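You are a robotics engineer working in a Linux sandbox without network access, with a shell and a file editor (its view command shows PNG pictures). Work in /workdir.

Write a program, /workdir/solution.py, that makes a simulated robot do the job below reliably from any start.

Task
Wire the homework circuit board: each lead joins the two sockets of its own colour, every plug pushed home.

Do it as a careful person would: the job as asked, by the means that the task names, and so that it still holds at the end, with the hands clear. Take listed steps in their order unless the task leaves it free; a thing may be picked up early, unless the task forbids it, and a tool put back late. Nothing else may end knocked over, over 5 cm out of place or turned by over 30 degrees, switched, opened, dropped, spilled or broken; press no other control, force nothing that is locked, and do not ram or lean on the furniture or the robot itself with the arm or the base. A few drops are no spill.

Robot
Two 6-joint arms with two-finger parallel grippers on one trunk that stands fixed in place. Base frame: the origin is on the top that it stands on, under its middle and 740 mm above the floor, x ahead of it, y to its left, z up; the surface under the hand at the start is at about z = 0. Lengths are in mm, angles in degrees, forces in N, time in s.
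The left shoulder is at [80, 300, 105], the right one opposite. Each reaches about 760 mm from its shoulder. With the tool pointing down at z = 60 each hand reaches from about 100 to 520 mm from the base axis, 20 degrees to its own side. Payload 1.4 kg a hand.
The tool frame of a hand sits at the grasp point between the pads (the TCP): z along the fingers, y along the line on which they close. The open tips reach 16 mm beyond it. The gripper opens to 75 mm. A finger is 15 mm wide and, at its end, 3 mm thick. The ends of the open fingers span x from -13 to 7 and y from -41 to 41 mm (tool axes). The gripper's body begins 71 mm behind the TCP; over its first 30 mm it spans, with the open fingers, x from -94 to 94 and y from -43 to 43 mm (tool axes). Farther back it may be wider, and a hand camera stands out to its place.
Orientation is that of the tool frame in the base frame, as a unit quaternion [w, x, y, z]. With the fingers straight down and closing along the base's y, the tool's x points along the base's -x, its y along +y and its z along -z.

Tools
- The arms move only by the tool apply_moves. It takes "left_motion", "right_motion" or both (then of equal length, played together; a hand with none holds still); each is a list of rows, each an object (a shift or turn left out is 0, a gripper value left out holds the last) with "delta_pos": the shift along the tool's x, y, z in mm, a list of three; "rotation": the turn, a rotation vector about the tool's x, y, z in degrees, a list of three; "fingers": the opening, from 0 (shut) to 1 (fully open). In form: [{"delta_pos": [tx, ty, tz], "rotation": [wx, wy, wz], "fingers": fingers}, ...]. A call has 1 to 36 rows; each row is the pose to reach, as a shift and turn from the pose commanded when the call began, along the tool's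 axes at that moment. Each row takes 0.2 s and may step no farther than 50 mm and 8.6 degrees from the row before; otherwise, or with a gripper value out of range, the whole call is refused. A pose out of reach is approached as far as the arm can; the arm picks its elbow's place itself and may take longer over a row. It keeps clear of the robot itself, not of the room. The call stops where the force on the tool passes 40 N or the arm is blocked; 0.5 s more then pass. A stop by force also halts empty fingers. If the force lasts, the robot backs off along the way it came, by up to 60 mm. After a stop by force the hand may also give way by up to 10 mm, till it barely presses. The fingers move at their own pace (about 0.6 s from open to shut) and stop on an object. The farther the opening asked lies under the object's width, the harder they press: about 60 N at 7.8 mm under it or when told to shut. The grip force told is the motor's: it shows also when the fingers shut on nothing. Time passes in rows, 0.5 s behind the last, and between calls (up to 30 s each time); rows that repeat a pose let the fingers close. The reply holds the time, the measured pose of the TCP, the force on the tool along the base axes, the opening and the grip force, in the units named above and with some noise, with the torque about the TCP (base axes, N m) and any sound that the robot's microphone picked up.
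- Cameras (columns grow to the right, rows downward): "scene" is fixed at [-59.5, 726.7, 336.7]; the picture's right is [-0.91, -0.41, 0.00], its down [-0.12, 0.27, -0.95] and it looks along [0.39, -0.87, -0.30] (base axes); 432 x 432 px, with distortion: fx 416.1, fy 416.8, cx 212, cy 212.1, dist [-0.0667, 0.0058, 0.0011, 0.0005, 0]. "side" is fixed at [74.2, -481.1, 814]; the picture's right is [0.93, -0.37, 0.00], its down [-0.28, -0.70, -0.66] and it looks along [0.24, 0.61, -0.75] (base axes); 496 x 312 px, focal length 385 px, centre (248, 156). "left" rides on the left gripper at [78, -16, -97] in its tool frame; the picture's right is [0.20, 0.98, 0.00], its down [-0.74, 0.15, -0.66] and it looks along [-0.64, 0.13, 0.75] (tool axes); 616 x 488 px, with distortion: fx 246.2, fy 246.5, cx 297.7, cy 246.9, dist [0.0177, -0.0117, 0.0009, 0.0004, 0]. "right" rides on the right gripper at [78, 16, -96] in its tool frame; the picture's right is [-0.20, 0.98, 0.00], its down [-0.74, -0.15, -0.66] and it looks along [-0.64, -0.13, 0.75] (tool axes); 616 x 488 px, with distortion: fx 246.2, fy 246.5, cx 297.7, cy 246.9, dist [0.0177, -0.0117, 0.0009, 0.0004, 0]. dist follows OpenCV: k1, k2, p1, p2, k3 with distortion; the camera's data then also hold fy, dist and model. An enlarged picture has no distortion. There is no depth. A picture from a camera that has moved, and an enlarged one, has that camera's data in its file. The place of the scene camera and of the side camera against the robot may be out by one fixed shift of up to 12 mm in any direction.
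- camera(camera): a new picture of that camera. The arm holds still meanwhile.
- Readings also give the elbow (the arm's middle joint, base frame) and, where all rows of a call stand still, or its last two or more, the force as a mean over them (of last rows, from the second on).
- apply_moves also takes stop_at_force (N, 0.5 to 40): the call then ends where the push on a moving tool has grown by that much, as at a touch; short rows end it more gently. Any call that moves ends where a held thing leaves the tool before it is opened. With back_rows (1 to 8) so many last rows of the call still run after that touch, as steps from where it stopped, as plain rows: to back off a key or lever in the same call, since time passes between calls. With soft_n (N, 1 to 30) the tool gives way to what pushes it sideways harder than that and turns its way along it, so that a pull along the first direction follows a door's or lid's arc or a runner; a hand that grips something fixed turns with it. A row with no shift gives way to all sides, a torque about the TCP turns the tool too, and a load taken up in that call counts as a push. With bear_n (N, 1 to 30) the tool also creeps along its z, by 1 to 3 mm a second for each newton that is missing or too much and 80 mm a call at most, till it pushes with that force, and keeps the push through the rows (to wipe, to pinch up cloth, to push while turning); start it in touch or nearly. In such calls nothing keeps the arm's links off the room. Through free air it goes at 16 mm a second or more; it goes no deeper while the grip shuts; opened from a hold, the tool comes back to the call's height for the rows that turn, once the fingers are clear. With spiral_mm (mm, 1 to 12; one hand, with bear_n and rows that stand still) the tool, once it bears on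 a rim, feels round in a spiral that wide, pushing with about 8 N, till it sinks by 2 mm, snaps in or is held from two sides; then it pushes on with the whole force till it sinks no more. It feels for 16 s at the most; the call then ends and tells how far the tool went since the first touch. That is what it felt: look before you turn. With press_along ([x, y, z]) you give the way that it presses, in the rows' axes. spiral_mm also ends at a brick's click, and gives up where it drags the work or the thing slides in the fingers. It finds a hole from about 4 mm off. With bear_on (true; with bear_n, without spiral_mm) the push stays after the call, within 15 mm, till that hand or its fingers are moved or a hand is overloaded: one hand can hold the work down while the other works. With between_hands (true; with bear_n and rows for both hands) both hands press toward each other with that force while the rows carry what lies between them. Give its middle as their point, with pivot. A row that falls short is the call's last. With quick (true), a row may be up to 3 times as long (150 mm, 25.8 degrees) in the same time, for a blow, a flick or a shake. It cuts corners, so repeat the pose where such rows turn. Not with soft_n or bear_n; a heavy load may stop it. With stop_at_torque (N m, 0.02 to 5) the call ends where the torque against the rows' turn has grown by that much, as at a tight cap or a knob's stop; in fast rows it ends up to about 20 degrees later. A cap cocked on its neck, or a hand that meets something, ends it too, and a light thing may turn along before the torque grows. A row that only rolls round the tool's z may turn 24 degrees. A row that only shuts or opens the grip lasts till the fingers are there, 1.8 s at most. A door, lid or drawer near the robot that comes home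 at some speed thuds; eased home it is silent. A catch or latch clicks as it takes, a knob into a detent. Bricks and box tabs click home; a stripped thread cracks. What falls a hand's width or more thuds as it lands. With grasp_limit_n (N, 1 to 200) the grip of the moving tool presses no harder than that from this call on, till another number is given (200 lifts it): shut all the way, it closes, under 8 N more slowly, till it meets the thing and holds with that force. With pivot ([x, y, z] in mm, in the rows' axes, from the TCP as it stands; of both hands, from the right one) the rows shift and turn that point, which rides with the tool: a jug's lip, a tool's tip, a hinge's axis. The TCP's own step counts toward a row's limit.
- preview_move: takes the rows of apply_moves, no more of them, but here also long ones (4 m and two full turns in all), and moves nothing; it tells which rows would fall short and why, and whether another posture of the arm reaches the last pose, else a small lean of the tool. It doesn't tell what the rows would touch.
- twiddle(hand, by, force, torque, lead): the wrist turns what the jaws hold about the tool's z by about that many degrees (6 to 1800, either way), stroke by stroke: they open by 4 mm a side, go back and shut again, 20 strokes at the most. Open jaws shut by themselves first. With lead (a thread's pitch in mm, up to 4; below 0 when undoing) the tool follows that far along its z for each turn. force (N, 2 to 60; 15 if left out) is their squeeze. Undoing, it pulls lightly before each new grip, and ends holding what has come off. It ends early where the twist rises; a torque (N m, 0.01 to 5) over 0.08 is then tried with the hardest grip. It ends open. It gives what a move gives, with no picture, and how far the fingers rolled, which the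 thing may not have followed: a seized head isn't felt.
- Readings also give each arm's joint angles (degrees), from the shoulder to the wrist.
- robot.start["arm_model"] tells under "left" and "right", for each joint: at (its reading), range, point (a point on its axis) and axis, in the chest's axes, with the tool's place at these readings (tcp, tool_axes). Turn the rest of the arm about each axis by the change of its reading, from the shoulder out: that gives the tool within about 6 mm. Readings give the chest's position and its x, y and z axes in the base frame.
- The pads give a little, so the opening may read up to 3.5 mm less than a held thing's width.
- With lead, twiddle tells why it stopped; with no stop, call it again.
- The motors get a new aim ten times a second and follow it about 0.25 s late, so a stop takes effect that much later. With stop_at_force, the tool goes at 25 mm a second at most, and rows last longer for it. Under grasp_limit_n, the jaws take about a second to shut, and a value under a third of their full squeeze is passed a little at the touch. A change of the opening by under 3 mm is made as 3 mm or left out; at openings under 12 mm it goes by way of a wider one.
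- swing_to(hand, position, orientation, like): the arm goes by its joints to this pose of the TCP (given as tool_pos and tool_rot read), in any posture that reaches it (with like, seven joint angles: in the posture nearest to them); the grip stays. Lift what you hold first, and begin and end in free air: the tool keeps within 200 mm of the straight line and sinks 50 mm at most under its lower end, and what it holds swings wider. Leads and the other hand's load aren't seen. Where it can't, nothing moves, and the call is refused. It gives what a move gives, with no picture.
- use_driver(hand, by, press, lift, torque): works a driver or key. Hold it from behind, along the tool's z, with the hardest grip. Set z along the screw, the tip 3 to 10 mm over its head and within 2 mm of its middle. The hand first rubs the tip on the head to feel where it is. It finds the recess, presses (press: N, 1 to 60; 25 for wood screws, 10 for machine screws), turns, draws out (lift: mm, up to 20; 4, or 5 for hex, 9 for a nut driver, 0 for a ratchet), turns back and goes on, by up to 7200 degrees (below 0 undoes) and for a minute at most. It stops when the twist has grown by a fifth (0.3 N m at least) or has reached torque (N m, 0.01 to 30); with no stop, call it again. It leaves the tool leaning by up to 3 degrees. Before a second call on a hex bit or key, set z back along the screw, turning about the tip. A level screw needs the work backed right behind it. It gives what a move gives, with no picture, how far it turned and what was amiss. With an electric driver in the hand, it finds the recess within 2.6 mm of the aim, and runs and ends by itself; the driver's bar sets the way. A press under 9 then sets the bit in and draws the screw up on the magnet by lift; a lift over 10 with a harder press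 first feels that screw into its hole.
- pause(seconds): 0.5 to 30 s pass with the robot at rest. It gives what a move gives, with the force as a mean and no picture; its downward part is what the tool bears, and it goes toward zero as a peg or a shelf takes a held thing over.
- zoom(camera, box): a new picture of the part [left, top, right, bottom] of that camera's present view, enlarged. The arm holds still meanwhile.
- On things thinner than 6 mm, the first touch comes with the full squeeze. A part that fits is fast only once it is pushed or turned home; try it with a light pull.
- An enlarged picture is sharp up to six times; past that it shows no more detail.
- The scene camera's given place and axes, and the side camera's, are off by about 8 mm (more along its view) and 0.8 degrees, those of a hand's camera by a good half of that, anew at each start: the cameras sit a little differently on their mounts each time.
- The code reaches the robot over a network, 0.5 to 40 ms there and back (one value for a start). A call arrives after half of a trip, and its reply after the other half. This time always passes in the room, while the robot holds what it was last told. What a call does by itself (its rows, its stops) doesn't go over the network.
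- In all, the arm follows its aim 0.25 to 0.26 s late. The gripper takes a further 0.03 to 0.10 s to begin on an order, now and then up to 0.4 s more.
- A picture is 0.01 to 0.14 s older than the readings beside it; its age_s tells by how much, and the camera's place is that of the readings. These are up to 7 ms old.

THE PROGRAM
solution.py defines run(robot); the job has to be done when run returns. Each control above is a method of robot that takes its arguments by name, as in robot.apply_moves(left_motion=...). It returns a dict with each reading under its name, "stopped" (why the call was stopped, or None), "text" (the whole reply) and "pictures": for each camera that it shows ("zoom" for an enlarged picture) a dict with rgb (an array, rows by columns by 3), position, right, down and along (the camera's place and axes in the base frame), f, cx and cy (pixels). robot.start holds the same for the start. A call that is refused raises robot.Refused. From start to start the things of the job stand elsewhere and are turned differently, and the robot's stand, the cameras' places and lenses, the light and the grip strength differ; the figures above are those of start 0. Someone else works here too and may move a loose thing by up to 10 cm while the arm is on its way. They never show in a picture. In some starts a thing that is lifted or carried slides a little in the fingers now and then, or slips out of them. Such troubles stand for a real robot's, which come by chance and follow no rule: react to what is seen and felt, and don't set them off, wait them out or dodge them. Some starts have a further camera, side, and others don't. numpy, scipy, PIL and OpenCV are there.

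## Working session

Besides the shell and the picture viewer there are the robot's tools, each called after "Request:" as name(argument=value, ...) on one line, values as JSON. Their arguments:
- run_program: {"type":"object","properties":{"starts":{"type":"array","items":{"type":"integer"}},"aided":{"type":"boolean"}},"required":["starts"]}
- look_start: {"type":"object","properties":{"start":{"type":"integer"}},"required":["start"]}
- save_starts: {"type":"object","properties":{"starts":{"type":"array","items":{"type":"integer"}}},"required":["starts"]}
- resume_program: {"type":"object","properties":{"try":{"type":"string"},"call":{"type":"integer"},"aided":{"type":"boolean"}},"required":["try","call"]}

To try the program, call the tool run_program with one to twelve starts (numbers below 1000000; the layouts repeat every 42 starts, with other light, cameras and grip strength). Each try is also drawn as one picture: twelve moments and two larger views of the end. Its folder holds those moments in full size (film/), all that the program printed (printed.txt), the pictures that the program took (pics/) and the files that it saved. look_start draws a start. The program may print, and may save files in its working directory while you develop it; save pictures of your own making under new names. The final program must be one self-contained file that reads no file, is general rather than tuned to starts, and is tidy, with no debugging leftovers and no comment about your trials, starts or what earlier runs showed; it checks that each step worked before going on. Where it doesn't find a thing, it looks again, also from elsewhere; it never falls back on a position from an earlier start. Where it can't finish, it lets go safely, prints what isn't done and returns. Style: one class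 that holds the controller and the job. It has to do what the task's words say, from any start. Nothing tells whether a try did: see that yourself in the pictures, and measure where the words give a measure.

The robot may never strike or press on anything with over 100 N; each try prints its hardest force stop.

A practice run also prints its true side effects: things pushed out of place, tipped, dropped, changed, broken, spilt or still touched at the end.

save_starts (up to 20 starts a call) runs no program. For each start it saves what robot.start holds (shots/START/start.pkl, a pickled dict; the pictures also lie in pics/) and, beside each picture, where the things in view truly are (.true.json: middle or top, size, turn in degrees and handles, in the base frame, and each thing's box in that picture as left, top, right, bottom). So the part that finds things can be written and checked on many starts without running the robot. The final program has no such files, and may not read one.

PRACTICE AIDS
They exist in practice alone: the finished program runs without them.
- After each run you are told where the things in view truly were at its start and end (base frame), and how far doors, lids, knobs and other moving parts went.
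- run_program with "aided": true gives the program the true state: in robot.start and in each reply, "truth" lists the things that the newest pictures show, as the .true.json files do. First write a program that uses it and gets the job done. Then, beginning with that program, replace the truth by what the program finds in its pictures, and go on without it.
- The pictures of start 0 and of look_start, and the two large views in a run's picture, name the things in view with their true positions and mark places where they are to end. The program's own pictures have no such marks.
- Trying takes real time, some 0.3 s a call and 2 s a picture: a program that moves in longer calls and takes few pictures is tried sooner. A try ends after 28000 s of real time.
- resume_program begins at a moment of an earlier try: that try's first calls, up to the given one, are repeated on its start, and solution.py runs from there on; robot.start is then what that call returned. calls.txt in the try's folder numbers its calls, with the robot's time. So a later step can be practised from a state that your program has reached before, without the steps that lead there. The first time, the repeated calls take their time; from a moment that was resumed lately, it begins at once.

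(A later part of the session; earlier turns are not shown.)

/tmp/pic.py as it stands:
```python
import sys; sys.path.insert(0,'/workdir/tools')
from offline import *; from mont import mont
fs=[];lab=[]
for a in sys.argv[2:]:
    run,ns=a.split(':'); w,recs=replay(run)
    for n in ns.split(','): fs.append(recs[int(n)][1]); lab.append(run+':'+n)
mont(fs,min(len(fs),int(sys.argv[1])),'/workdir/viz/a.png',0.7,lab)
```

```bash
cd /workdir && sed -n 275,304p src/80_handle.py; cat src/20_motion.py
```

```text
        self.follow(grip.hand, [self.pin_aims(push, tip - 30 * normal, 0.0)], stride=10.0, start=self.aims[grip.hand])

    def wobble(self, push, place, force):
        """Presses the held plug toward a place with a force, rocking it a little against the friction."""
        hand, aims = self.held.hand, self.pin_aims(push, place, force, self.spiral(2.5, 16, force))
        lead_in = self.sample_path(hand, [self.aims[hand], aims[0]], 12.0)
        self.play(hand, np.vstack([lead_in, aims]), self.aims[hand])

    def push_home(self, push, hole):
        """Pushes the held plug in, harder step by step. Gives whether it went home."""
        grip, hand, full = self.held, self.held.hand, self.TIP - self.FRONT
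        home = hole + self.panel()[1] @ np.r_[full, self.offset(grip, hole)[1:]]
        most = self.strength(hand, self.joints(hand), grip.axis, self.tip(grip))
        self.clicked, depth = False, np.inf
        for force in self.PUSH_FORCES:
            self.wobble(push, home, min(force, most))
            before, depth = depth, self.offset(grip, hole)[0]
            board_slid = depth > full + 0.35 * force + 1.5
            enough = board_slid or force > most or np.linalg.norm(self.reading[hand + "_ft_force"]) > 30
            if enough or self.clicked or depth > before + 7.0:
                break
        if not enough:                  # the snap comes a little before the barrel meets the panel
            self.wobble(push, home, min(force + 1.5, most))
        self.relax(hand)
        if self.clicked:
            return True
        self.see_held(grip)
        miss = self.offset(grip, self.locate_socket(hand, push.index)[0]) - (full, 0, 0)
        return self.holds_barrel(hand) and (np.abs(miss) < (7, 4, 5)).all()

    # ------------------------------------------------------------------ clearance

    @staticmethod
    def hand_hull():
        """Balls round the hand as rows of x, y, z, radius and the side of the finger that carries them."""
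        finger = [(3, 1.5, 13, 2), (-3, 1.5, 13, 2), (2, 3, 2, 4), (-15, 3, 2, 4), (0, 5, -12, 6),
                  (-16, 5, -12, 6), (-29, 5, -12, 6), (-3, 9, -28, 9), (-24, 9, -28, 9), (-43, 9, -28, 9),
                  (-8, 13, -47, 14), (-36, 16, -47, 14), (-62, 22, -45, 12), (-82, 30, -55, 12)]
        balls = [(x, side * y, z, r, side) for x, y, z, r in finger for side in (-1, 1)]
        balls += [(x, y, -82, 19, 0) for x in (-12, -44, -76) for y in (-32, 0, 32)]
        balls += [(-44, 0, z, 34, 0) for z in (-120, -165, -205, -240)]
        balls += [(10, 0, -125, 16, 0), (45, 0, -115, 20, 0), (84, -14, -103, 17, 0), (84, 14, -103, 17, 0)]
        return np.array(balls, float)

    def hull_points(self, pos, rot, opening):
        local = self.hull[:, :3] + np.multiply.outer(np.multiply.outer(opening, self.hull[:, 4]), [0, 0.5, 0])
        return np.asarray(pos)[..., None, :] + local @ np.swapaxes(rot, -1, -2)

    @staticmethod
    def box_distance(points, low, high):
        outside = np.maximum(np.asarray(low) - points, points - np.asarray(high))
        return np.linalg.norm(np.maximum(outside, 0), axis=-1) + np.minimum(outside.max(-1), 0)

    def foot_distance(self, points):
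        """Distance from points to the pole in the robot's middle and to the feet of its arms."""
        gaps = [self.box_distance(points, (-45, -45, -50), (45, 45, 900))]
        for chain in self.chains.values():
            foot = chain.points[0] * (1, 1, 0)
            gaps.append(self.box_distance(points, foot - (60, 45, 50), foot + (45, 45, 150)))
        return np.min(gaps, axis=0)

    def foot_gap(self, pos, rot):
        return (self.foot_distance(self.hull_points(pos, rot, 25.0)) - self.hull[:, 3]).min(-1)

    def obstacle_distance(self, points, body=True):
        """Distance from points to the board, the things on it, the plugs in it, the robot's feet and their plates."""
        gaps = [self.foot_distance(points)]
        gaps += [self.box_distance(points - chain.points[0] * (1, 1, 0), (-40, -102, -50), (38, 102, 12))
                 for chain in self.chains.values()]
        if self.board_known:
            origin, axes = self.panel()
            local = (points - origin) @ axes
            boxes = [self.BODY] * body + self.FITTINGS + self.plug_boxes()
            gaps += [self.box_distance(local, low, high) for low, high in boxes]
        return np.min(gaps, axis=0)

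    def plug_boxes(self):
        return [(self.SOCKETS[i] + (-36, -6, -6), self.SOCKETS[i] + (0, 6, 6)) for i in self.seated]

    def clearance(self, pos, rot, opening, body=True):
        """Room between the hand at these poses and the fixed obstacles."""
        return (self.obstacle_distance(self.hull_points(pos, rot, opening), body) - self.hull[:, 3]).min(-1)

    def arm_balls(self, hand, joints):
        """Centres and radii of balls round a whole arm, with the motor that stands out from its wrist."""
        pos, rot, places, axes = self.true_pose(hand, joints, links=True)
        steps = np.linspace(0, 1, 6)[:, None]
        links = [places[..., i:i + 1, :] * (1 - steps) + places[..., i + 1:i + 2, :] * steps for i in (1, 2)]
        wrist, shaft = places[..., 4:5, :], axes[..., 4:5, :]
        outward = shaft * np.sign(((wrist - places[..., 5:, :]) * shaft).sum(-1, keepdims=True))
        centres = np.concatenate([self.hull_points(pos, rot, 30.0), *links, wrist + [[0], [38]] * outward], -2)
        return centres, np.r_[self.hull[:, 3] + 4, [45.0] * 12, 38.0, 38.0]

    def arm_gap(self, hand, joints, other_joints=None):
        """Room between one arm at these joint angles and the other arm, by default where it stands."""
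        other = self.other(hand)
        mine, radii = self.arm_balls(hand, joints)
        theirs, their_radii = self.arm_balls(other, self.joints(other) if other_joints is None else other_joints)
        gaps = np.linalg.norm(mine[..., None, :] - theirs, axis=-1) - radii[:, None] - their_radii
        return gaps.min((-1, -2))

    # ------------------------------------------------------------------ motion

    def command(self, name, **arguments):
        """Calls one of the robot's controls and gives its reply."""
        try:
            return getattr(self.robot, name)(**arguments)
        except self.robot.Refused as refusal:
            raise self.Trouble(f"{name} was refused: {refusal}") from refusal

    def send(self, hand, rows, **options):
        """Plays rows with one hand and keeps the readings. Gives why the move was stopped, or None."""
        self.reading = self.command("apply_moves", **{hand + "_motion": rows}, **options)
        self.clicked |= "snap" in str(self.reading.get("heard"))
        if self.reading["stopped"]:
            self.aims[hand] = self.joints(hand)
        return self.reading["stopped"]

    def sample_path(self, hand, route, stride):
        """Joint angles along a route, at most a stride (mm) and a lawful turn apart."""
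        path = []
        for start, end in zip(route, route[1:]):
            fine = np.linspace(start, end, 21)
            pos, rot = self.forward(hand, fine)
            shift = np.linalg.norm(np.diff(pos, axis=0), axis=1).max() * 20
            turn = np.linalg.norm(self.turn_vector(rot[1:] @ np.swapaxes(rot[:-1], 1, 2)), axis=1).max() * 20
            count = int(np.ceil(max(shift / stride, turn / min(7.5, stride / 3), 1)))
            path += list(np.linspace(start, end, count + 1)[1:]) + [end]
        return np.array(path[:-1])

    def rows(self, hand, path, last):
        """Postures as rows of a move, counted from a posture that stands for the present aim."""
        origin, axes = self.forward(hand, last)
        pos, rot = self.forward(hand, path)
        return [{"delta_pos": shift.tolist(), "rotation": turn.tolist()}
                for shift, turn in zip((pos - origin) @ axes, self.turn_vector(axes.T @ rot))]

    def play(self, hand, path, last, opening=None):
        for first in range(0, len(path), 22):
            chunk = path[first:first + 22]
            rows = self.rows(hand, chunk, last)
            if opening is not None:
                rows[0]["fingers"] = opening / self.FULL_OPENING
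            if self.send(hand, rows):
                raise self.Trouble(f"the {hand} hand was {self.reading['stopped']}")
            last = self.aims[hand] = chunk[-1]

    def permitted(self, hand, pos, rot):
        """Whether the robot, which keeps its arms off its own body, lets a hand come down to a pose."""
        if self.foot_gap(pos, rot) > 70:
            return True
        start, goal = self.joints(hand), self.solve(hand, pos - 4 * self.UP, rot)[0]
        path = np.vstack([np.linspace(start, self.raised(hand, goal, 150.0, 0.0), 6)[1:], goal])
        try:
            return "body" not in self.robot.preview_move(**{hand + "_motion": self.rows(hand, path, start)})["text"]
        except self.robot.Refused:
            return False

    def follow(self, hand, route, stride=35.0, opening=None, start=None):
        """Moves through joint-space waypoints, by default counted from where the arm is read to be."""
        start = self.joints(hand) if start is None else start
        self.play(hand, self.sample_path(hand, [start] + list(route), stride), start, opening)

    def move(self, hand, pos, rot, stride=15.0, opening=None):
        """A short, direct move to a true pose."""
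        joints, room = self.solve(hand, pos, rot)
        if room < -20:
            raise self.Trouble(f"the {hand} hand cannot reach {np.round(pos)}")
        limits = self.chains[hand].limits
        self.follow(hand, [np.clip(joints, limits[:, 0] + 0.5, limits[:, 1] - 0.5)], stride, opening)

    def shift(self, hand, by):
        """Shifts a hand without turning it, and a little toward its shoulder where the arm would be too short."""
        pos, rot = self.pose(hand)
        inward = self.unit((self.chains[hand].points[0] - pos) * (1, 1, 0))
        places = pos + by + np.outer((0, 4, 8, 15), inward)
        reached = self.solve(hand, places, np.array([rot] * len(places)))[1] > 0
        self.move(hand, places[reached.argmax()], rot)

    def exert(self, hand, force=(0.0, 0.0, 0.0), point=(0.0, 0.0, 0.0), goal=None):
        """Aims the soft joints so that at a posture, by default the present one, the hand exerts this force."""
        goal = self.joints(hand) if goal is None else goal
        aim = goal + self.strain(hand, goal, np.array(force), np.array(point))
        self.follow(hand, [aim], stride=12.0, start=self.aims[hand])

    def lag(self, hand):
        """Where the tool is, from where it is aimed."""
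        return self.read_pose(hand)[0] - self.forward(hand, self.aims[hand])[0]

    def relax(self, hand):
        """Takes the load off a hand where it stands."""
        for _ in range(2):
            if np.linalg.norm(self.lag(hand)) > 4.0:
                self.exert(hand)

    def raised(self, hand, joints, height, retreat):
        """A posture like this one, drawn back from the board and at least so high, with the elbow still bent."""
        chain, (pos, rot) = self.chains[hand], self.true_pose(hand, joints)
        pos = np.r_[pos[:2], max(pos[2], height)] - retreat * self.panel()[1][:, 0]
        inward = self.unit((chain.points[0] - pos) * (1, 1, 0))
        for lifted, room in zip(*self.solve(hand, pos + np.outer((0, 15, 30, 50), inward), np.array([rot] * 4))):
            if room > -60 and lifted[2] > 30:
                return np.clip(lifted, chain.limits[:, 0] + 2, chain.limits[:, 1] - 2)
        return joints

    def route_to(self, hand, goal, lowest, opening=None):
        """Joint-space waypoints that reach a posture clear of everything, or None."""
        start, opening = self.joints(hand), self.width(hand) if opening is None else opening
        best, best_room = None, -np.inf
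        for height in (lowest, 110.0, 150.0, 180.0):
            for back_out, back_in in ((0, 0), (50, 0), (0, 50), (50, 50), (110, 110), (-50, -50), (-90, -90)):
                route = [self.raised(hand, start, height, back_out), self.raised(hand, goal, height, back_in), goal]
                path = np.vstack([start, self.sample_path(hand, [start] + route, 12.0)])
                pos, rot = self.true_pose(hand, path)
                above = (self.hull_points(pos, rot, opening)[..., 2] - self.hull[:, 3]).min(-1) - 12
                gaps = np.minimum(self.clearance(pos, rot, opening), self.arm_gap(hand, path))
                if self.held and self.held.hand == hand:
                    gaps = np.minimum(gaps, self.obstacle_distance(pos + rot @ self.tip(self.held)))
                # Near its two ends the path need not be clearer than these ends are.
                ends = [np.linalg.norm(pos - pos[i], axis=1) + 2 * np.abs(path - path[i]).max(1) for i in (0, -1)]
                room = min((gap - np.minimum.reduce([np.full(len(path), wanted), gap[0] - 2 + 0.1 * ends[0],
                                                     gap[-1] - 2 + 0.1 * ends[1]])).min()
                           for gap, wanted in ((gaps, 22.0), (above, 14.0)))
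                if room >= 0:
                    return route
                if room > best_room:
                    best, best_room = route, room
        return best if best_room > -10 else None

    def glide(self, hand, route, stride, opening):
        """Follows a route through free air. A hand that has been among the leads goes in stages, and back if held."""
        start = self.joints(hand)
        path = np.vstack([start, self.sample_path(hand, [start] + route, stride)])
        way = np.cumsum(np.linalg.norm(np.diff(self.forward(hand, path)[0], axis=0), axis=1))
        stages = way // 60 * (hand in self.leeway)
        for stage in np.unique(stages):
            rows = 1 + np.flatnonzero(stages == stage)
            self.play(hand, path[rows], path[rows[0] - 1], opening)
            if np.linalg.norm(self.lag(hand)) > self.leeway.get(hand, np.inf):
                self.leeway[hand] += 4.0
                self.play(hand, path[rows[-1] - 1::-1], path[rows[-1]])
                raise self.Trouble(f"something holds the {hand} hand back")

    def snagged(self, hand):
        return self.leeway.get(hand, 0.0) > self.LEEWAY

    def travel(self, hand, pos, rot, lowest=60.0, stride=35.0, opening=None):
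        """Goes to a true pose by way of free air."""
        goal, room = self.solve(hand, pos, rot)
        route = self.route_to(hand, goal, lowest, opening) if room > 0 else None
        if route is None:
            raise self.Trouble(f"no free way for the {hand} hand to {np.round(pos)}")
        self.glide(hand, route, stride, opening)

    def set_jaws(self, hand, opening, limit=200.0):
        """Moves the fingers, which press no harder than a limit. Gives the opening that they come to."""
        self.send(hand, [{"fingers": opening / self.FULL_OPENING}] * 2, grasp_limit_n=limit)
        return self.width(hand)

    def parking(self, hand):
        side = 1 if hand == "left" else -1
        return np.array([270.0, side * 400.0, 190.0]), self.attitude(side * 20, 20)

    def parked(self, hand):
        return np.linalg.norm(self.pose(hand)[0] - self.parking(hand)[0]) < 30

    def park(self, hand):
        """Takes a hand out to its own side."""
        if not self.parked(hand):
            self.travel(hand, *self.parking(hand), lowest=110.0, stride=45.0)
            self.leeway.pop(hand, None)
```

```bash
cd /workdir && grep -n -E "STEP|TROUBLE|PLAN|inspect|low look|HOVER|shut|touch " runs/066_start205/trace.txt | tail -70 | cut -c1-220
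```

```text
298:[677 949s]   inspect red [ 177. -254.] -> [ 177.5 -253.9    6. ] -127 score 1.30 sup 1.00 true [ 175.4 -253.8    6. ] -127 tilt 90
299:[678 949s]   inspect red [164. -99.] -> [164.2 -98.6   5.8] -159 score 1.29 sup 0.94 true [160.7 -98.6   6. ] -159 tilt 90
300:[678 949s] PLAN red [164. -99.] left flip 0.0 skew 0.0 roll 0.0 tilt 35.0 ahead 11.2 open 25.0 cost 0.1 land None
302:[687 967s]   inspect red [164. -99.] -> [ 156.5 -102.9    6.4] -160 score 1.20 sup 1.00 true [160.7 -98.6   6. ] -159 tilt 90
303:[689 969s]   low look [ 161.1 -100.1    9.5] -159 edge 0.70
304:[692 972s]   touch left off [-0.8 -1.  -0.3] F [2.5, -2.5, 1.2]
305:[694 975s]   shut 11.5/8 11.3/23 True
313:[711 997s]   touch right off [-0.6 -0.9  2.3] F [-5.2, -3.5, -2.0]
320:[722 1008s]     tip touch [-1.5  0.5  4.3] axis [-0.5 -0.4] F [-8.  2. -1.] lag 25
329:[739 1044s] STEP seated [0, 1, 2, 3, 5, 7]
332:[748 1053s]   inspect red [ 178. -254.] -> None true [ 212.9 -207.8    6. ] 74 tilt 90
333:[749 1053s]   inspect red [ 217. -199.] -> [ 217.  -199.7    5.8] -106 score 1.25 sup 0.90 true [ 212.9 -207.8    6. ] 74 tilt 90
335:[750 1053s] PLAN red [ 217. -200.] left flip 0.0 skew 0.0 roll 0.0 tilt 35.0 ahead 11.2 open 25.0 cost 0.0 land None
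336:[754 1068s]   inspect red [ 217. -200.] -> [ 215.1 -205.3    6.5] -107 score 1.20 sup 1.00 true [ 212.9 -207.8    6. ] 74 tilt 90
337:[756 1069s]   low look [ 215.9 -199.7    9.5] -107 edge 0.68
338:[759 1072s]   touch left off [-1.4  0.3  0.3] F [0.3, 0.8, 0.5]
339:[761 1075s]   shut 11.3/8 11.3/26 True
347:[778 1095s]   touch right off [2.4 3.8 1. ] F [0.1, 0.0, 0.8]
354:[789 1106s]     tip touch [-2.5  0.4  4.5] axis [-0.5 -0.7] F [-4. -2. -1.] lag 21
362:[804 1141s] STEP seated [0, 1, 2, 3, 4, 5, 7]
365:[808 1144s]   inspect blue [268.  79.] -> [267.8  79.3   5.9] 162 score 1.07 sup 0.71 true [263.3  77.7   8. ] 125 tilt 78
369:[811 1144s] PLAN blue [268.  79.] left flip 0.0 skew 40.0 roll 0.0 tilt 2.0 ahead 3.0 open 35.0 cost 5.0 land (array([221., -92.,  16.]), -104)
371:[815 1156s]   inspect blue [268.  79.] -> [262.8  77.4   5.8] 153 score 1.10 sup 0.77 true [263.3  77.7   8. ] 125 tilt 78
372:[817 1158s]   low look [261.4  78.1   3.2] 153 edge 0.49
373:[820 1160s]   touch left off [ 1.  -1.4  6. ] F [-0.6, -0.3, 1.6]
374:[825 1164s]   touch left off [ 0.8 -0.5  0.5] F [-1.6, -0.1, -0.7]
375:[827 1167s]   shut 14.6/9 13.5/16 False
376:[829 1170s] TROUBLE the fingers did not close on the blue plug
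377:[829 1170s] STEP seated [0, 1, 2, 3, 4, 5, 7]
380:[834 1177s]   inspect blue [262.  79.] -> [262.3  79.3   5.8] 176 score 1.04 sup 0.74 true [256.2  76.6   8. ] 123 tilt 78
383:[836 1177s] PLAN blue [262.  79.] right flip 180.0 skew 0.0 roll 0.0 tilt 12.0 ahead 5.5 open 25.0 cost 4.4 land (array([151., -30.,  17.]), -83)
385:[845 1194s]   inspect blue [262.  79.] -> [264.7  78.8   5.7] 174 score 0.90 sup 0.65 true [256.2  76.6   8. ] 123 tilt 78
386:[847 1196s]   low look [253.4  81.8  13.5] 176 edge 0.54
387:[851 1199s]   touch right off [ 0.1  0.3 -6.1] F [0.9, 1.1, 1.6]
388:[856 1203s]   touch right off [-0.4  0.3  1.2] F [-1.6, -4.4, -0.5]
389:[861 1208s]   shut 15.3/8 13.3/19 15.7/6 13.7/20 False
390:[863 1211s] TROUBLE the fingers did not close on the blue plug
391:[863 1211s] STEP seated [0, 1, 2, 3, 4, 5, 7]
394:[877 1225s]   inspect blue [264.  79.] -> [263.1  79.4   5.8] 169 score 1.06 sup 0.71 true [257.   77.5   8. ] 120 tilt 77
395:[877 1225s] PLAN blue [263.  79.] right flip 180.0 skew 0.0 roll 0.0 tilt 30.0 ahead 12.0 open 25.0 cost 4.4 land (array([217., -72.,  17.]), 254)
396:[881 1239s]   inspect blue [263.  79.] -> [263.5  80.6   6. ] 168 score 0.73 sup 0.61 true [257.   77.5   8. ] 120 tilt 77
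397:[883 1240s]   low look [254.4  82.5  11. ] 167 edge 0.62
398:[886 1243s]   touch right off [ 1.5 -0.4 -2.9] F [1.9, 3.6, 0.4]
399:[891 1250s]   shut 16.0/5 13.0/21 14.2/8 13.1/17 False
400:[893 1252s] TROUBLE the fingers did not close on the blue plug
401:[894 1253s] STEP seated [0, 1, 2, 3, 4, 5, 7]
404:[898 1256s]   inspect blue [265.  79.] -> [265.1  79.9   5.9] 164 score 1.01 sup 0.65 true [259.1  77.6   8. ] 122 tilt 77
409:[902 1256s] PLAN blue [265.  80.] left flip 180.0 skew 0.0 roll 0.0 tilt 12.0 ahead 5.5 open 19.0 cost 4.7 land (array([185., 190.,  17.]), 87)
411:[914 1274s]   inspect blue [265.  80.] -> [266.8  78.9   5.7] 166 score 0.92 sup 0.68 true [259.1  77.6   8. ] 122 tilt 77
412:[916 1276s]   low look [269.  79.   5.] 165 edge 0.45
413:[919 1279s]   touch left off [-1.8  1.2  6.8] F [-2.0, 2.1, -0.2]
414:[923 1282s]   touch left off [0.5 0.6 0.1] F [1.8, -2.2, 0.1]
415:[928 1289s]   shut 15.7/9 13.9/20 14.9/11 14.0/18 False
416:[930 1291s] TROUBLE the fingers did not close on the blue plug
417:[930 1291s] STEP seated [0, 1, 2, 3, 4, 5, 7]
420:[934 1294s]   inspect blue [264.  79.] -> [264.2  80.    5.7] 165 score 1.18 sup 0.94 true [258.7  78.    8. ] 132 tilt 76
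425:[938 1294s] PLAN blue [264.  80.] left flip 0.0 skew 40.0 roll 0.0 tilt -12.0 ahead -0.5 open 35.0 cost 5.1 land (array([150., -25.,  17.]), -105)
427:[941 1305s]   inspect blue [264.  80.] -> [260.5  78.7   5.9] 155 score 1.09 sup 0.77 true [258.7  78.    8. ] 132 tilt 76
428:[943 1306s]   low look [259.4  77.6   5.5] 154 edge 0.46
429:[946 1309s]   touch left off [ 2.3 -0.4  4.3] F [-1.1, -1.0, 0.3]
430:[951 1316s]   shut 15.5/5 13.1/17 14.2/8 13.0/20 False
431:[953 1319s] TROUBLE the fingers did not close on the blue plug
432:[954 1320s] STEP seated [0, 1, 2, 3, 4, 5, 7]
435:[959 1328s]   inspect blue [268.  77.] -> [267.3  77.8   5.8] 174 score 1.18 sup 0.90 true [262.9  73.3   9. ] 137 tilt 74
440:[963 1328s] PLAN blue [267.  78.] right flip 0.0 skew 0.0 roll 0.0 tilt 2.0 ahead 5.0 open 25.0 cost 4.8 land (array([222., -65.,  16.]), -251)
442:[972 1346s]   inspect blue [267.  78.] -> [263.5  75.7   5.7] 172 score 1.07 sup 0.74 true [262.9  73.3   9. ] 137 tilt 74
443:[974 1347s]   low look [258.3  77.4   1. ] 170 edge 0.50
444:[977 1350s]   touch right off [ 3.1 -2.3  9.3] F [-2.0, -3.5, 0.7]
445:[982 1356s]   shut 17.1/4 13.3/20 15.3/8 13.3/22 False
446:[984 1359s] TROUBLE the fingers did not close on the blue plug
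```

```bash
cd /workdir && python /tmp/pic.py 3 066_start205:808,815,817,845,847,934 && ls runs/066_start205 runs/066_start205/film
```

```text
runs/066_start205:
calls.txt
film
film.png
pics
points.pkl
printed.txt
solution.py
trace.txt
views.pkl

runs/066_start205/film:
00_0s.png
01_41s.png
02_101s.png
03_147s.png
04_229s.png
05_321s.png
06_493s.png
07_680s.png
08_841s.png
09_986s.png
10_1214s.png
11_1359s.png
```

View /workdir/viz/a.png

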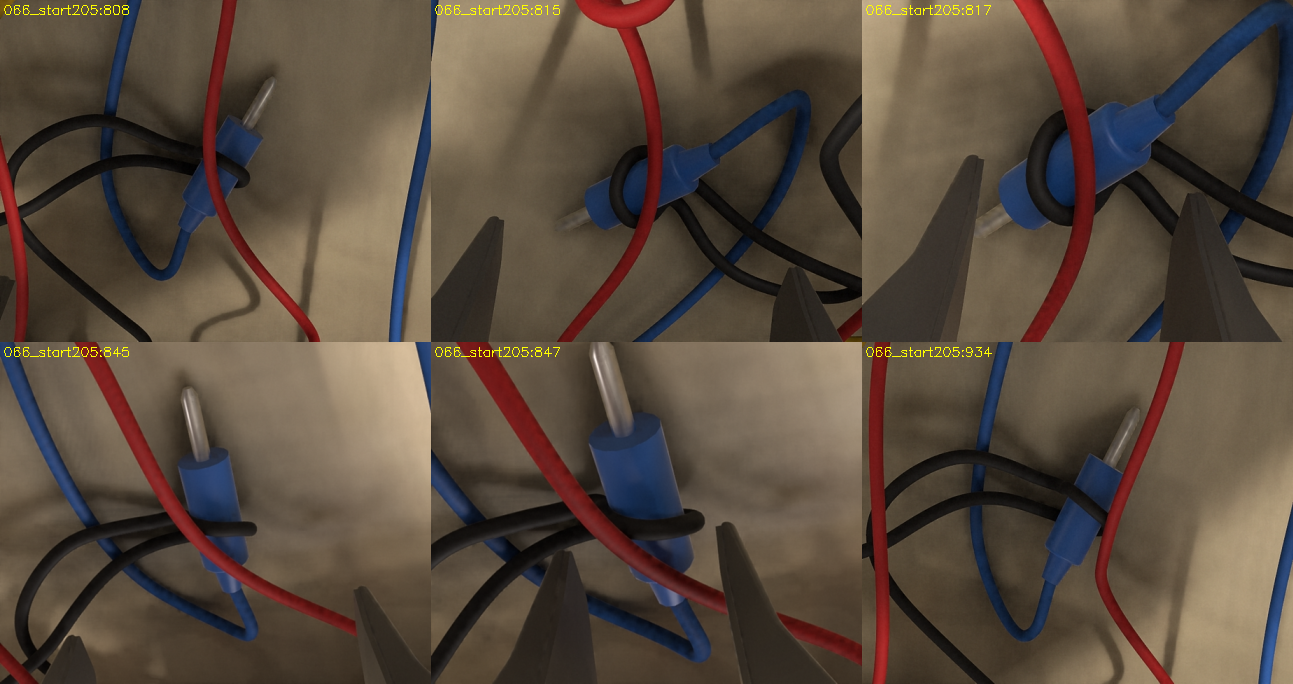

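```bash
cd /workdir && grep -n -E "STEP|TROUBLE|PLAN|inspect|low look|HOVER|shut|touch [lr]|CORD|beside" runs/066_start199/trace.txt | tail -90 | cut -c1-200
```

```text
274:[619 860s]   touch right off [-1.4  0.4 -0.5] F [0.8, 1.2, 1.4]
275:[621 864s]   shut 12.0/5 11.2/23 True
278:[631 878s]   touch right off [1.3 3.1 1.4] F [1.2, 3.2, 0.0]
279:[633 880s] STEP seated [1, 3, 5, 6, 7]
282:[649 895s]   inspect yellow [298. 194.] -> [298.1 194.8   6.2] 35 score 1.30 sup 1.00 true [296.7 195.7   6. ] 35 tilt 90
283:[649 895s] PLAN yellow [298. 195.] left flip 0.0 skew 0.0 roll 0.0 tilt 30.0 ahead 12.0 open 25.0 cost 0.6 land None
284:[651 900s]   inspect yellow [298. 195.] -> [298.8 195.7   6.3] 36 score 1.20 sup 1.00 true [296.7 195.7   6. ] 35 tilt 90
285:[653 901s]   low look [295.4 193.9   7. ] 35 edge 0.64
286:[656 904s]   touch left off [1.5 1.5 1. ] F [-3.0, 3.3, 0.6]
287:[660 907s]   touch left off [ 0.8 -1.5  0.1] F [-0.2, -0.4, -0.8]
288:[662 910s]   shut 11.7/7 11.2/19 True
296:[679 930s]   touch right off [-0.7 -0.1  4. ] F [-0.1, -1.7, -2.3]
311:[706 978s] STEP seated [0, 1, 3, 5, 6, 7]
320:[724 995s]   inspect red [ 224. -217.] -> [ 224.  -216.9    6.1] -150 score 1.25 sup 1.00 true [ 220.5 -212.1    6. ] -151 tilt 90
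321:[725 995s]   inspect red [ 204. -182.] -> [ 204.1 -181.6    6.1] -150 score 1.25 sup 1.00 true [ 200.5 -177.1    6. ] -151 tilt 90
322:[725 995s] PLAN red [ 204. -182.] left flip 0.0 skew 0.0 roll 0.0 tilt 35.0 ahead 11.2 open 25.0 cost 0.0 land None
324:[729 1008s]   inspect red [ 204. -182.] -> [ 197.6 -186.     6.7] -151 score 1.14 sup 1.00 true [ 200.5 -177.1    6. ] -151 tilt 90
325:[731 1009s]   low look [ 202.8 -182.6    9.5] -150 edge 0.66
326:[734 1012s]   touch left off [-3.5 -1.6  0.2] F [0.4, -1.9, 1.2]
327:[738 1015s]   touch left off [ 0.3 -0.1  0.1] F [-1.1, 0.0, 0.6]
328:[740 1018s]   shut 11.7/7 11.3/19 True
336:[764 1045s]   touch right off [ 1.5 -1.6  2.4] F [-0.9, -1.1, -0.7]
351:[791 1090s] STEP seated [0, 1, 2, 3, 5, 6, 7]
354:[798 1097s]   inspect red [ 224. -217.] -> None true [291.  -47.5  11. ] 60 tilt 69
355:[799 1097s]   inspect red [296. -39.] -> [297.  -38.3   6.2] -118 score 1.17 sup 0.87 true [291.  -47.5  11. ] 60 tilt 69
356:[801 1103s] PLAN red [297. -38.] left flip 0.0 skew 0.0 roll 0.0 tilt 2.0 ahead 3.0 open 25.0 cost 1.5 land (array([257.,  13.,  16.]), -120)
357:[805 1114s]   inspect red [297. -38.] -> [298.2 -46.1   5.9] -114 score 1.01 sup 0.74 true [291.  -47.5  11. ] 60 tilt 69
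358:[807 1116s]   low look [296.4 -51.5   1. ] -120 edge 0.42
359:[810 1118s]   touch left off [-0.1  1.4  6.2] F [-3.0, 6.1, 0.7]
360:[812 1121s]   shut 12.0/10 11.7/20 True
363:[820 1130s]   touch left off [-1.1  0.8  2.2] F [-0.6, 0.9, -0.5]
364:[822 1132s] STEP seated [0, 1, 2, 3, 5, 6, 7]
367:[826 1137s]   inspect red [266.   5.] -> [265.9   5.9   6.3] -128 score 1.30 sup 1.00 true [253.1   3.3  16. ] 43 tilt 54
368:[826 1137s] PLAN red [266.   6.] left flip 0.0 skew 0.0 roll 0.0 tilt 2.0 ahead 3.0 open 25.0 cost 2.2 land (array([221.,  13.,  16.]), -118)
370:[829 1146s]   inspect red [266.   6.] -> [256.4   3.1   5.9] -102 score 0.94 sup 0.61 true [253.1   3.3  16. ] 43 tilt 54
371:[829 1146s] TROUBLE the red plug does not lie as it was seen
372:[829 1146s] STEP seated [0, 1, 2, 3, 5, 6, 7]
375:[833 1152s]   inspect red [265.   8.] -> [265.4   7.7   6.4] -124 score 1.30 sup 0.97 true [253.1   3.3  16. ] 43 tilt 54
376:[833 1152s] PLAN red [265.   8.] left flip 0.0 skew 0.0 roll 0.0 tilt 2.0 ahead 3.0 open 25.0 cost 2.5 land (array([221.,  13.,  16.]), -119)
378:[836 1160s]   inspect red [265.   8.] -> None true [253.1   3.3  16. ] 43 tilt 54
379:[836 1160s] TROUBLE the red plug is not where it was seen
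380:[836 1160s] STEP seated [0, 1, 2, 3, 5, 6, 7]
383:[840 1166s]   inspect red [265.   6.] -> [265.7   6.3   6.4] -127 score 1.30 sup 1.00 true [253.1   3.3  16. ] 43 tilt 54
385:[841 1166s] PLAN red [266.   6.] right flip 180.0 skew 0.0 roll 0.0 tilt 12.0 ahead 5.5 open 25.0 cost 2.8 land (array([217.,   5.,  17.]), 241)
387:[851 1182s]   inspect red [266.   6.] -> [267.5  20.3   6.4] -121 score 0.99 sup 0.77 true [253.1   3.3  16. ] 43 tilt 54
388:[853 1184s]   low look [259.    8.2  16. ] -122 edge 0.49
389:[857 1187s]   touch right off [ 1.2  2.  -8.8] F [-0.3, -1.5, 0.5]
390:[861 1190s]   touch right off [ 0.4  1.7 -1. ] F [-0.2, 0.3, -0.9]
391:[863 1193s]   shut 12.0/7 11.4/18 True
393:[870 1201s]   touch right off [-0.7  1.2  0.6] F [-2.0, -4.4, -1.3]
394:[872 1204s] STEP seated [0, 1, 2, 3, 5, 6, 7]
397:[876 1208s]   inspect red [220.  -2.] -> [220.3  -1.5   6.2] -132 score 1.30 sup 1.00 true [209.4  -1.8  16. ] 27 tilt 55
398:[876 1208s] PLAN red [220.  -2.] left flip 0.0 skew 0.0 roll 0.0 tilt 30.0 ahead 10.0 open 25.0 cost 0.7 land None
400:[887 1224s]   inspect red [220.  -2.] -> None true [209.4  -1.8  16. ] 27 tilt 55
401:[887 1224s] TROUBLE the red plug is not where it was seen
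402:[887 1224s] STEP seated [0, 1, 2, 3, 5, 6, 7]
404:[891 1231s]   inspect red [221.   1.] -> [220.6   0.7   6.3] -126 score 1.30 sup 0.97 true [209.4  -1.8  16. ] 27 tilt 55
405:[891 1231s] PLAN red [221.   1.] left flip 0.0 skew 0.0 roll 0.0 tilt 40.0 ahead 11.2 open 25.0 cost 0.5 land None
406:[894 1241s]   inspect red [221.   1.] -> None true [209.4  -1.8  16. ] 27 tilt 55
407:[894 1241s]   HOVER retrace [217.1  -2.1  16.8] -119 edge 0.44
408:[896 1243s] TROUBLE the red plug is not where it was seen
409:[896 1243s] STEP seated [0, 1, 2, 3, 5, 6, 7]
411:[899 1248s]   inspect red [221.  -1.] -> [221.5  -1.    6.4] -129 score 1.30 sup 1.00 true [209.4  -1.8  16. ] 27 tilt 55
412:[899 1248s] PLAN red [221.  -1.] left flip 0.0 skew 0.0 roll 0.0 tilt 2.0 ahead 5.0 open 25.0 cost 3.0 land (array([292., -21.,  16.]), -118)
413:[901 1256s]   inspect red [221.  -1.] -> [213.5  -4.5   5.9] -111 score 0.87 sup 0.71 true [209.4  -1.8  16. ] 27 tilt 55
414:[903 1258s] TROUBLE the red plug is not where it was seen
415:[903 1258s] STEP seated [0, 1, 2, 3, 5, 6, 7]
417:[907 1264s]   inspect red [221.   4.] -> [221.1   4.1   6.3] -121 score 1.30 sup 0.87 true [209.4  -1.8  16. ] 27 tilt 55
418:[907 1264s] PLAN red [221.   4.] left flip 0.0 skew 0.0 roll 0.0 tilt 2.0 ahead 3.0 open 25.0 cost 2.0 land (array([290., -22.,  16.]), -96)
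419:[910 1274s]   inspect red [221.   4.] -> [211.4 -12.5   6. ] -120 score 0.85 sup 0.65 true [209.4  -1.8  16. ] 27 tilt 55
420:[912 1276s]   low look [212.5  -8.3   1.2] -116 edge 0.40
421:[915 1279s]   touch left off [-1.5 -0.8  7.4] F [2.2, -2.2, 0.5]
422:[920 1283s]   touch left off [ 0.7  1.3 -0.4] F [-1.7, 2.8, -0.9]
423:[922 1286s]   shut 12.0/7 11.6/18 True
426:[931 1296s]   touch left off [-0.7 -0.5  1.8] F [-0.6, 0.6, 0.1]
427:[933 1298s] STEP seated [0, 1, 2, 3, 5, 6, 7]
430:[937 1302s]   inspect red [296. -24.] -> [296.  -23.6   6.2] -111 score 1.29 sup 1.00 true [284.7 -26.3  14. ] 55 tilt 58
431:[937 1302s] PLAN red [296. -24.] left flip 0.0 skew 0.0 roll 0.0 tilt 2.0 ahead 3.0 open 19.0 cost 2.2 land (array([257.,  13.,  16.]), -122)
433:[940 1310s]   inspect red [296. -24.] -> [288.4 -25.8   6. ] -91 score 0.91 sup 0.68 true [284.7 -26.3  14. ] 55 tilt 58
434:[942 1312s] TROUBLE the red plug is not where it was seen
435:[942 1312s] STEP seated [0, 1, 2, 3, 5, 6, 7]
438:[947 1317s]   inspect red [296. -23.] -> [296.3 -22.7   6.4] -110 score 1.29 sup 1.00 true [284.7 -26.3  14. ] 55 tilt 58
439:[947 1317s] PLAN red [296. -23.] left flip 0.0 skew 0.0 roll 0.0 tilt 30.0 ahead 12.0 open 25.0 cost 3.1 land None
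441:[950 1325s]   inspect red [296. -23.] -> None true [284.7 -26.3  14. ] 55 tilt 58
442:[950 1325s] TROUBLE the red plug is not where it was seen
443:[950 1325s] STEP seated [0, 1, 2, 3, 5, 6, 7]
446:[954 1330s]   inspect red [295. -26.] -> [295.2 -25.5   6.1] -115 score 1.30 sup 1.00 true [284.7 -26.3  14. ] 55 tilt 58
447:[954 1330s] PLAN red [295. -25.] left flip 0.0 skew 0.0 roll 0.0 tilt 2.0 ahead 3.0 open 25.0 cost 2.2 land (array([222.,  13.,  16.]), -121)
449:[957 1338s]   inspect red [295. -25.] -> [289.5 -25.8   6. ] -91 score 0.95 sup 0.68 true [284.7 -26.3  14. ] 55 tilt 58
450:[959 1340s] TROUBLE the red plug is not where it was seen
```

```bash
cd /workdir && python /tmp/pic.py 3 066_start199:825,826,829,887,949,950
```

```text
Traceback (most recent call last):
  File "/tmp/pic.py", line 6, in <module>
    for n in ns.split(','): fs.append(recs[int(n)][1]); lab.append(run+':'+n)
                                      ~~~~^^^^^^^^
KeyError: 949
```

View /workdir/viz/a.png

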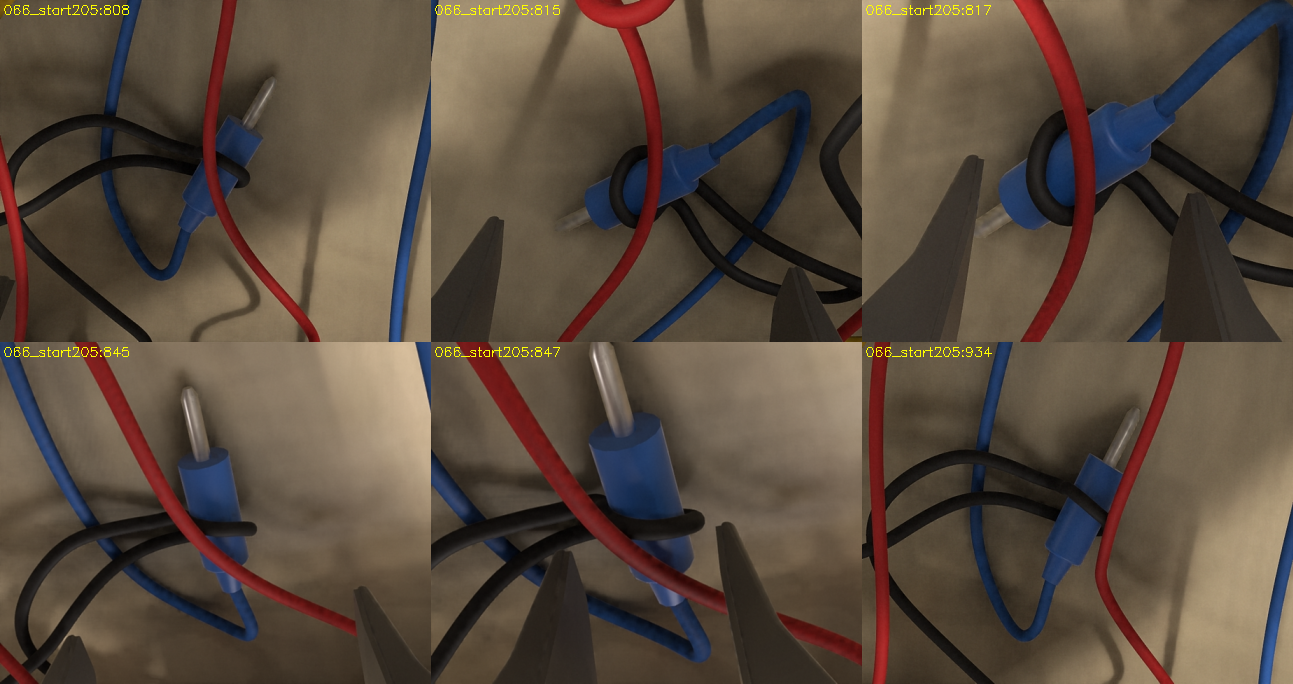

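```bash
cd /workdir && python /tmp/pic.py 3 066_start199:825,826,829,887,946,950
```

```text
(no output)
```

View /workdir/viz/a.png

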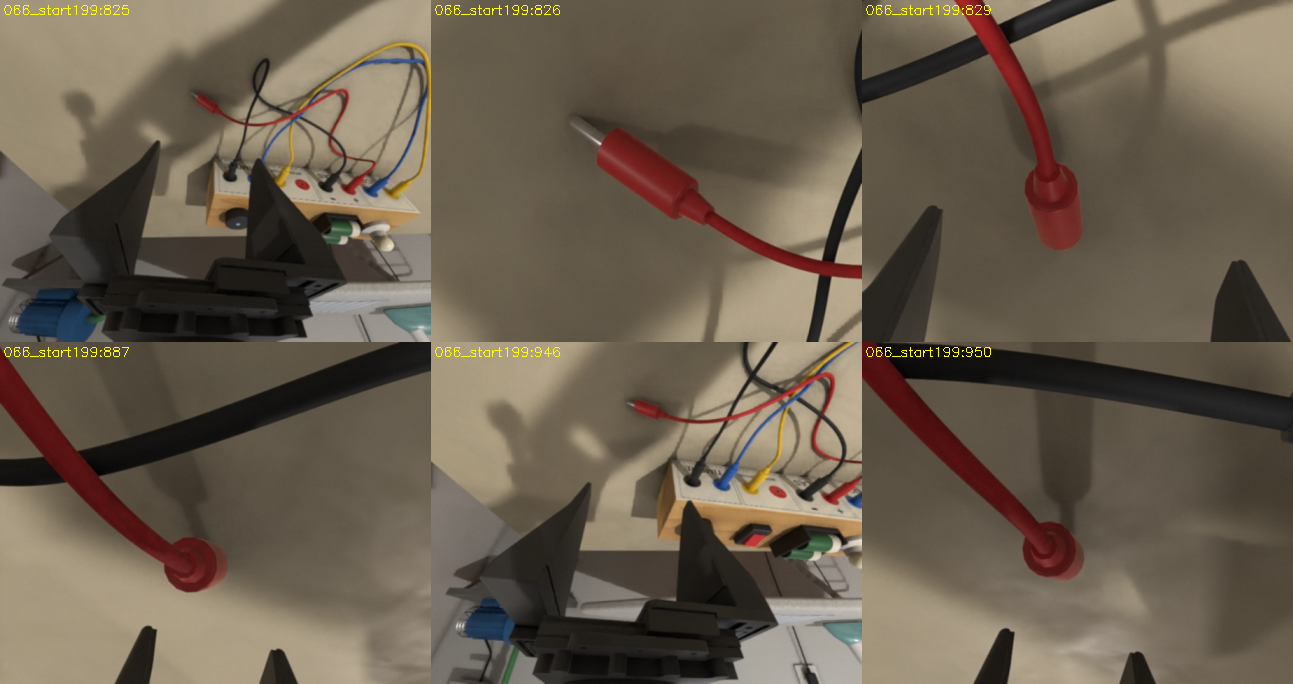

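```bash
cd /workdir && ls -d runs/*_start* | wc -l; for d in runs/*_start*; do if [ -f $d/trace.txt ]; then n=$(grep -E "inspect .* tilt" $d/trace.txt | grep -v None | awk '{t=$NF; if (t<75) c++} END{print c+0}'); m=$(grep -c STEP $d/trace.txt); if [ $n -gt 0 ]; then echo "$d pitched:$n steps:$m $(grep -E 'inspect .* tilt' $d/trace.txt | grep -v None| awk '{if ($NF<75) printf "%s:%s ", $4,$NF}' | cut -c1-150)"; fi; fi; done; echo; ls runs/*/trace.txt | wc -l; cat runs/06[56]*/trace.txt runs/0[345]*/trace.txt | grep TROUBLE | sed -E 's/.*TROUBLE //; s/(red|blue|black|yellow)/X/; s/(left|right)/H/; s/\[.*//' | sort | uniq -c | sort -rn
```

```text
194
runs/028_start48 pitched:11 steps:19 red:73 red:73 red:59 red:59 red:59 red:72 red:72 red:73 red:73 red:73 red:73 
runs/033_start59 pitched:6 steps:26 black:72 black:72 black:68 black:68 black:73 black:73 
runs/038_start65 pitched:6 steps:20 black:71 black:71 black:69 black:69 black:73 black:73 
runs/041_start107 pitched:8 steps:19 red:69 red:69 red:69 red:69 red:67 red:67 red:73 red:73 
runs/066_start192 pitched:2 steps:15 red:73 red:73 
runs/066_start196 pitched:2 steps:15 yellow:70 yellow:70 
runs/066_start199 pitched:18 steps:26 red:69 red:69 red:54 red:54 red:54 red:54 red:54 red:55 red:55 red:55 red:55 red:55 red:55 red:58 red:58 red:58 red:58 red:58 
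runs/066_start205 pitched:10 steps:22 blue:73 blue:73 blue:73 blue:73 blue:73 blue:73 blue:73 blue:73 blue:74 blue:74 

132
     18 something holds the H hand back
     16 the X plug did not go into its socket
     15 the fingers did not close on the X plug
     13 the fingers did not close on the X plug alone
     11 the X plug cannot be pushed in as it is held
     10 the X plug is not where it was seen
      7 the H camera does not show its fingers
      5 no hand can reach a free X socket
      4 no loose X plug is to be seen
      4 no X plug lay where a hand could take it
      2 the pin of the X plug did not meet the panel
      2 the X plug does not lie as it was seen
      2 the H hand was stopped in row 4 (left hand): the held thing left the tool; the commanded pose is now the measuX one
      1 the H hand was stopped in row 8 (left hand): the held thing left the tool; the commanded pose is now the measuX one
      1 the H hand was stopped in row 6 (right hand): the held thing left the tool; the commanded pose is now the measuX one
      1 the H hand was stopped in row 5 (right hand): the held thing left the tool; the commanded pose is now the measuX one
      1 the H hand was stopped in row 4 (right hand): the held thing left the tool; the commanded pose is now the measuX one
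      1 the H hand was stopped in row 4 (right hand): the arm was blocked; the commanded pose is now the measuX one
      1 the H hand was stopped in row 2 (right hand): the held thing left the tool; the commanded pose is now the measuX one
      1 the H hand was stopped in row 2 (right hand): the arm was blocked (forearm on the other arm); the commanded pose is now the measuX one
      1 the H hand cannot reach 
      1 something is caught in the fingers with the X plug
      1 no hand can take a X plug where it lies
```

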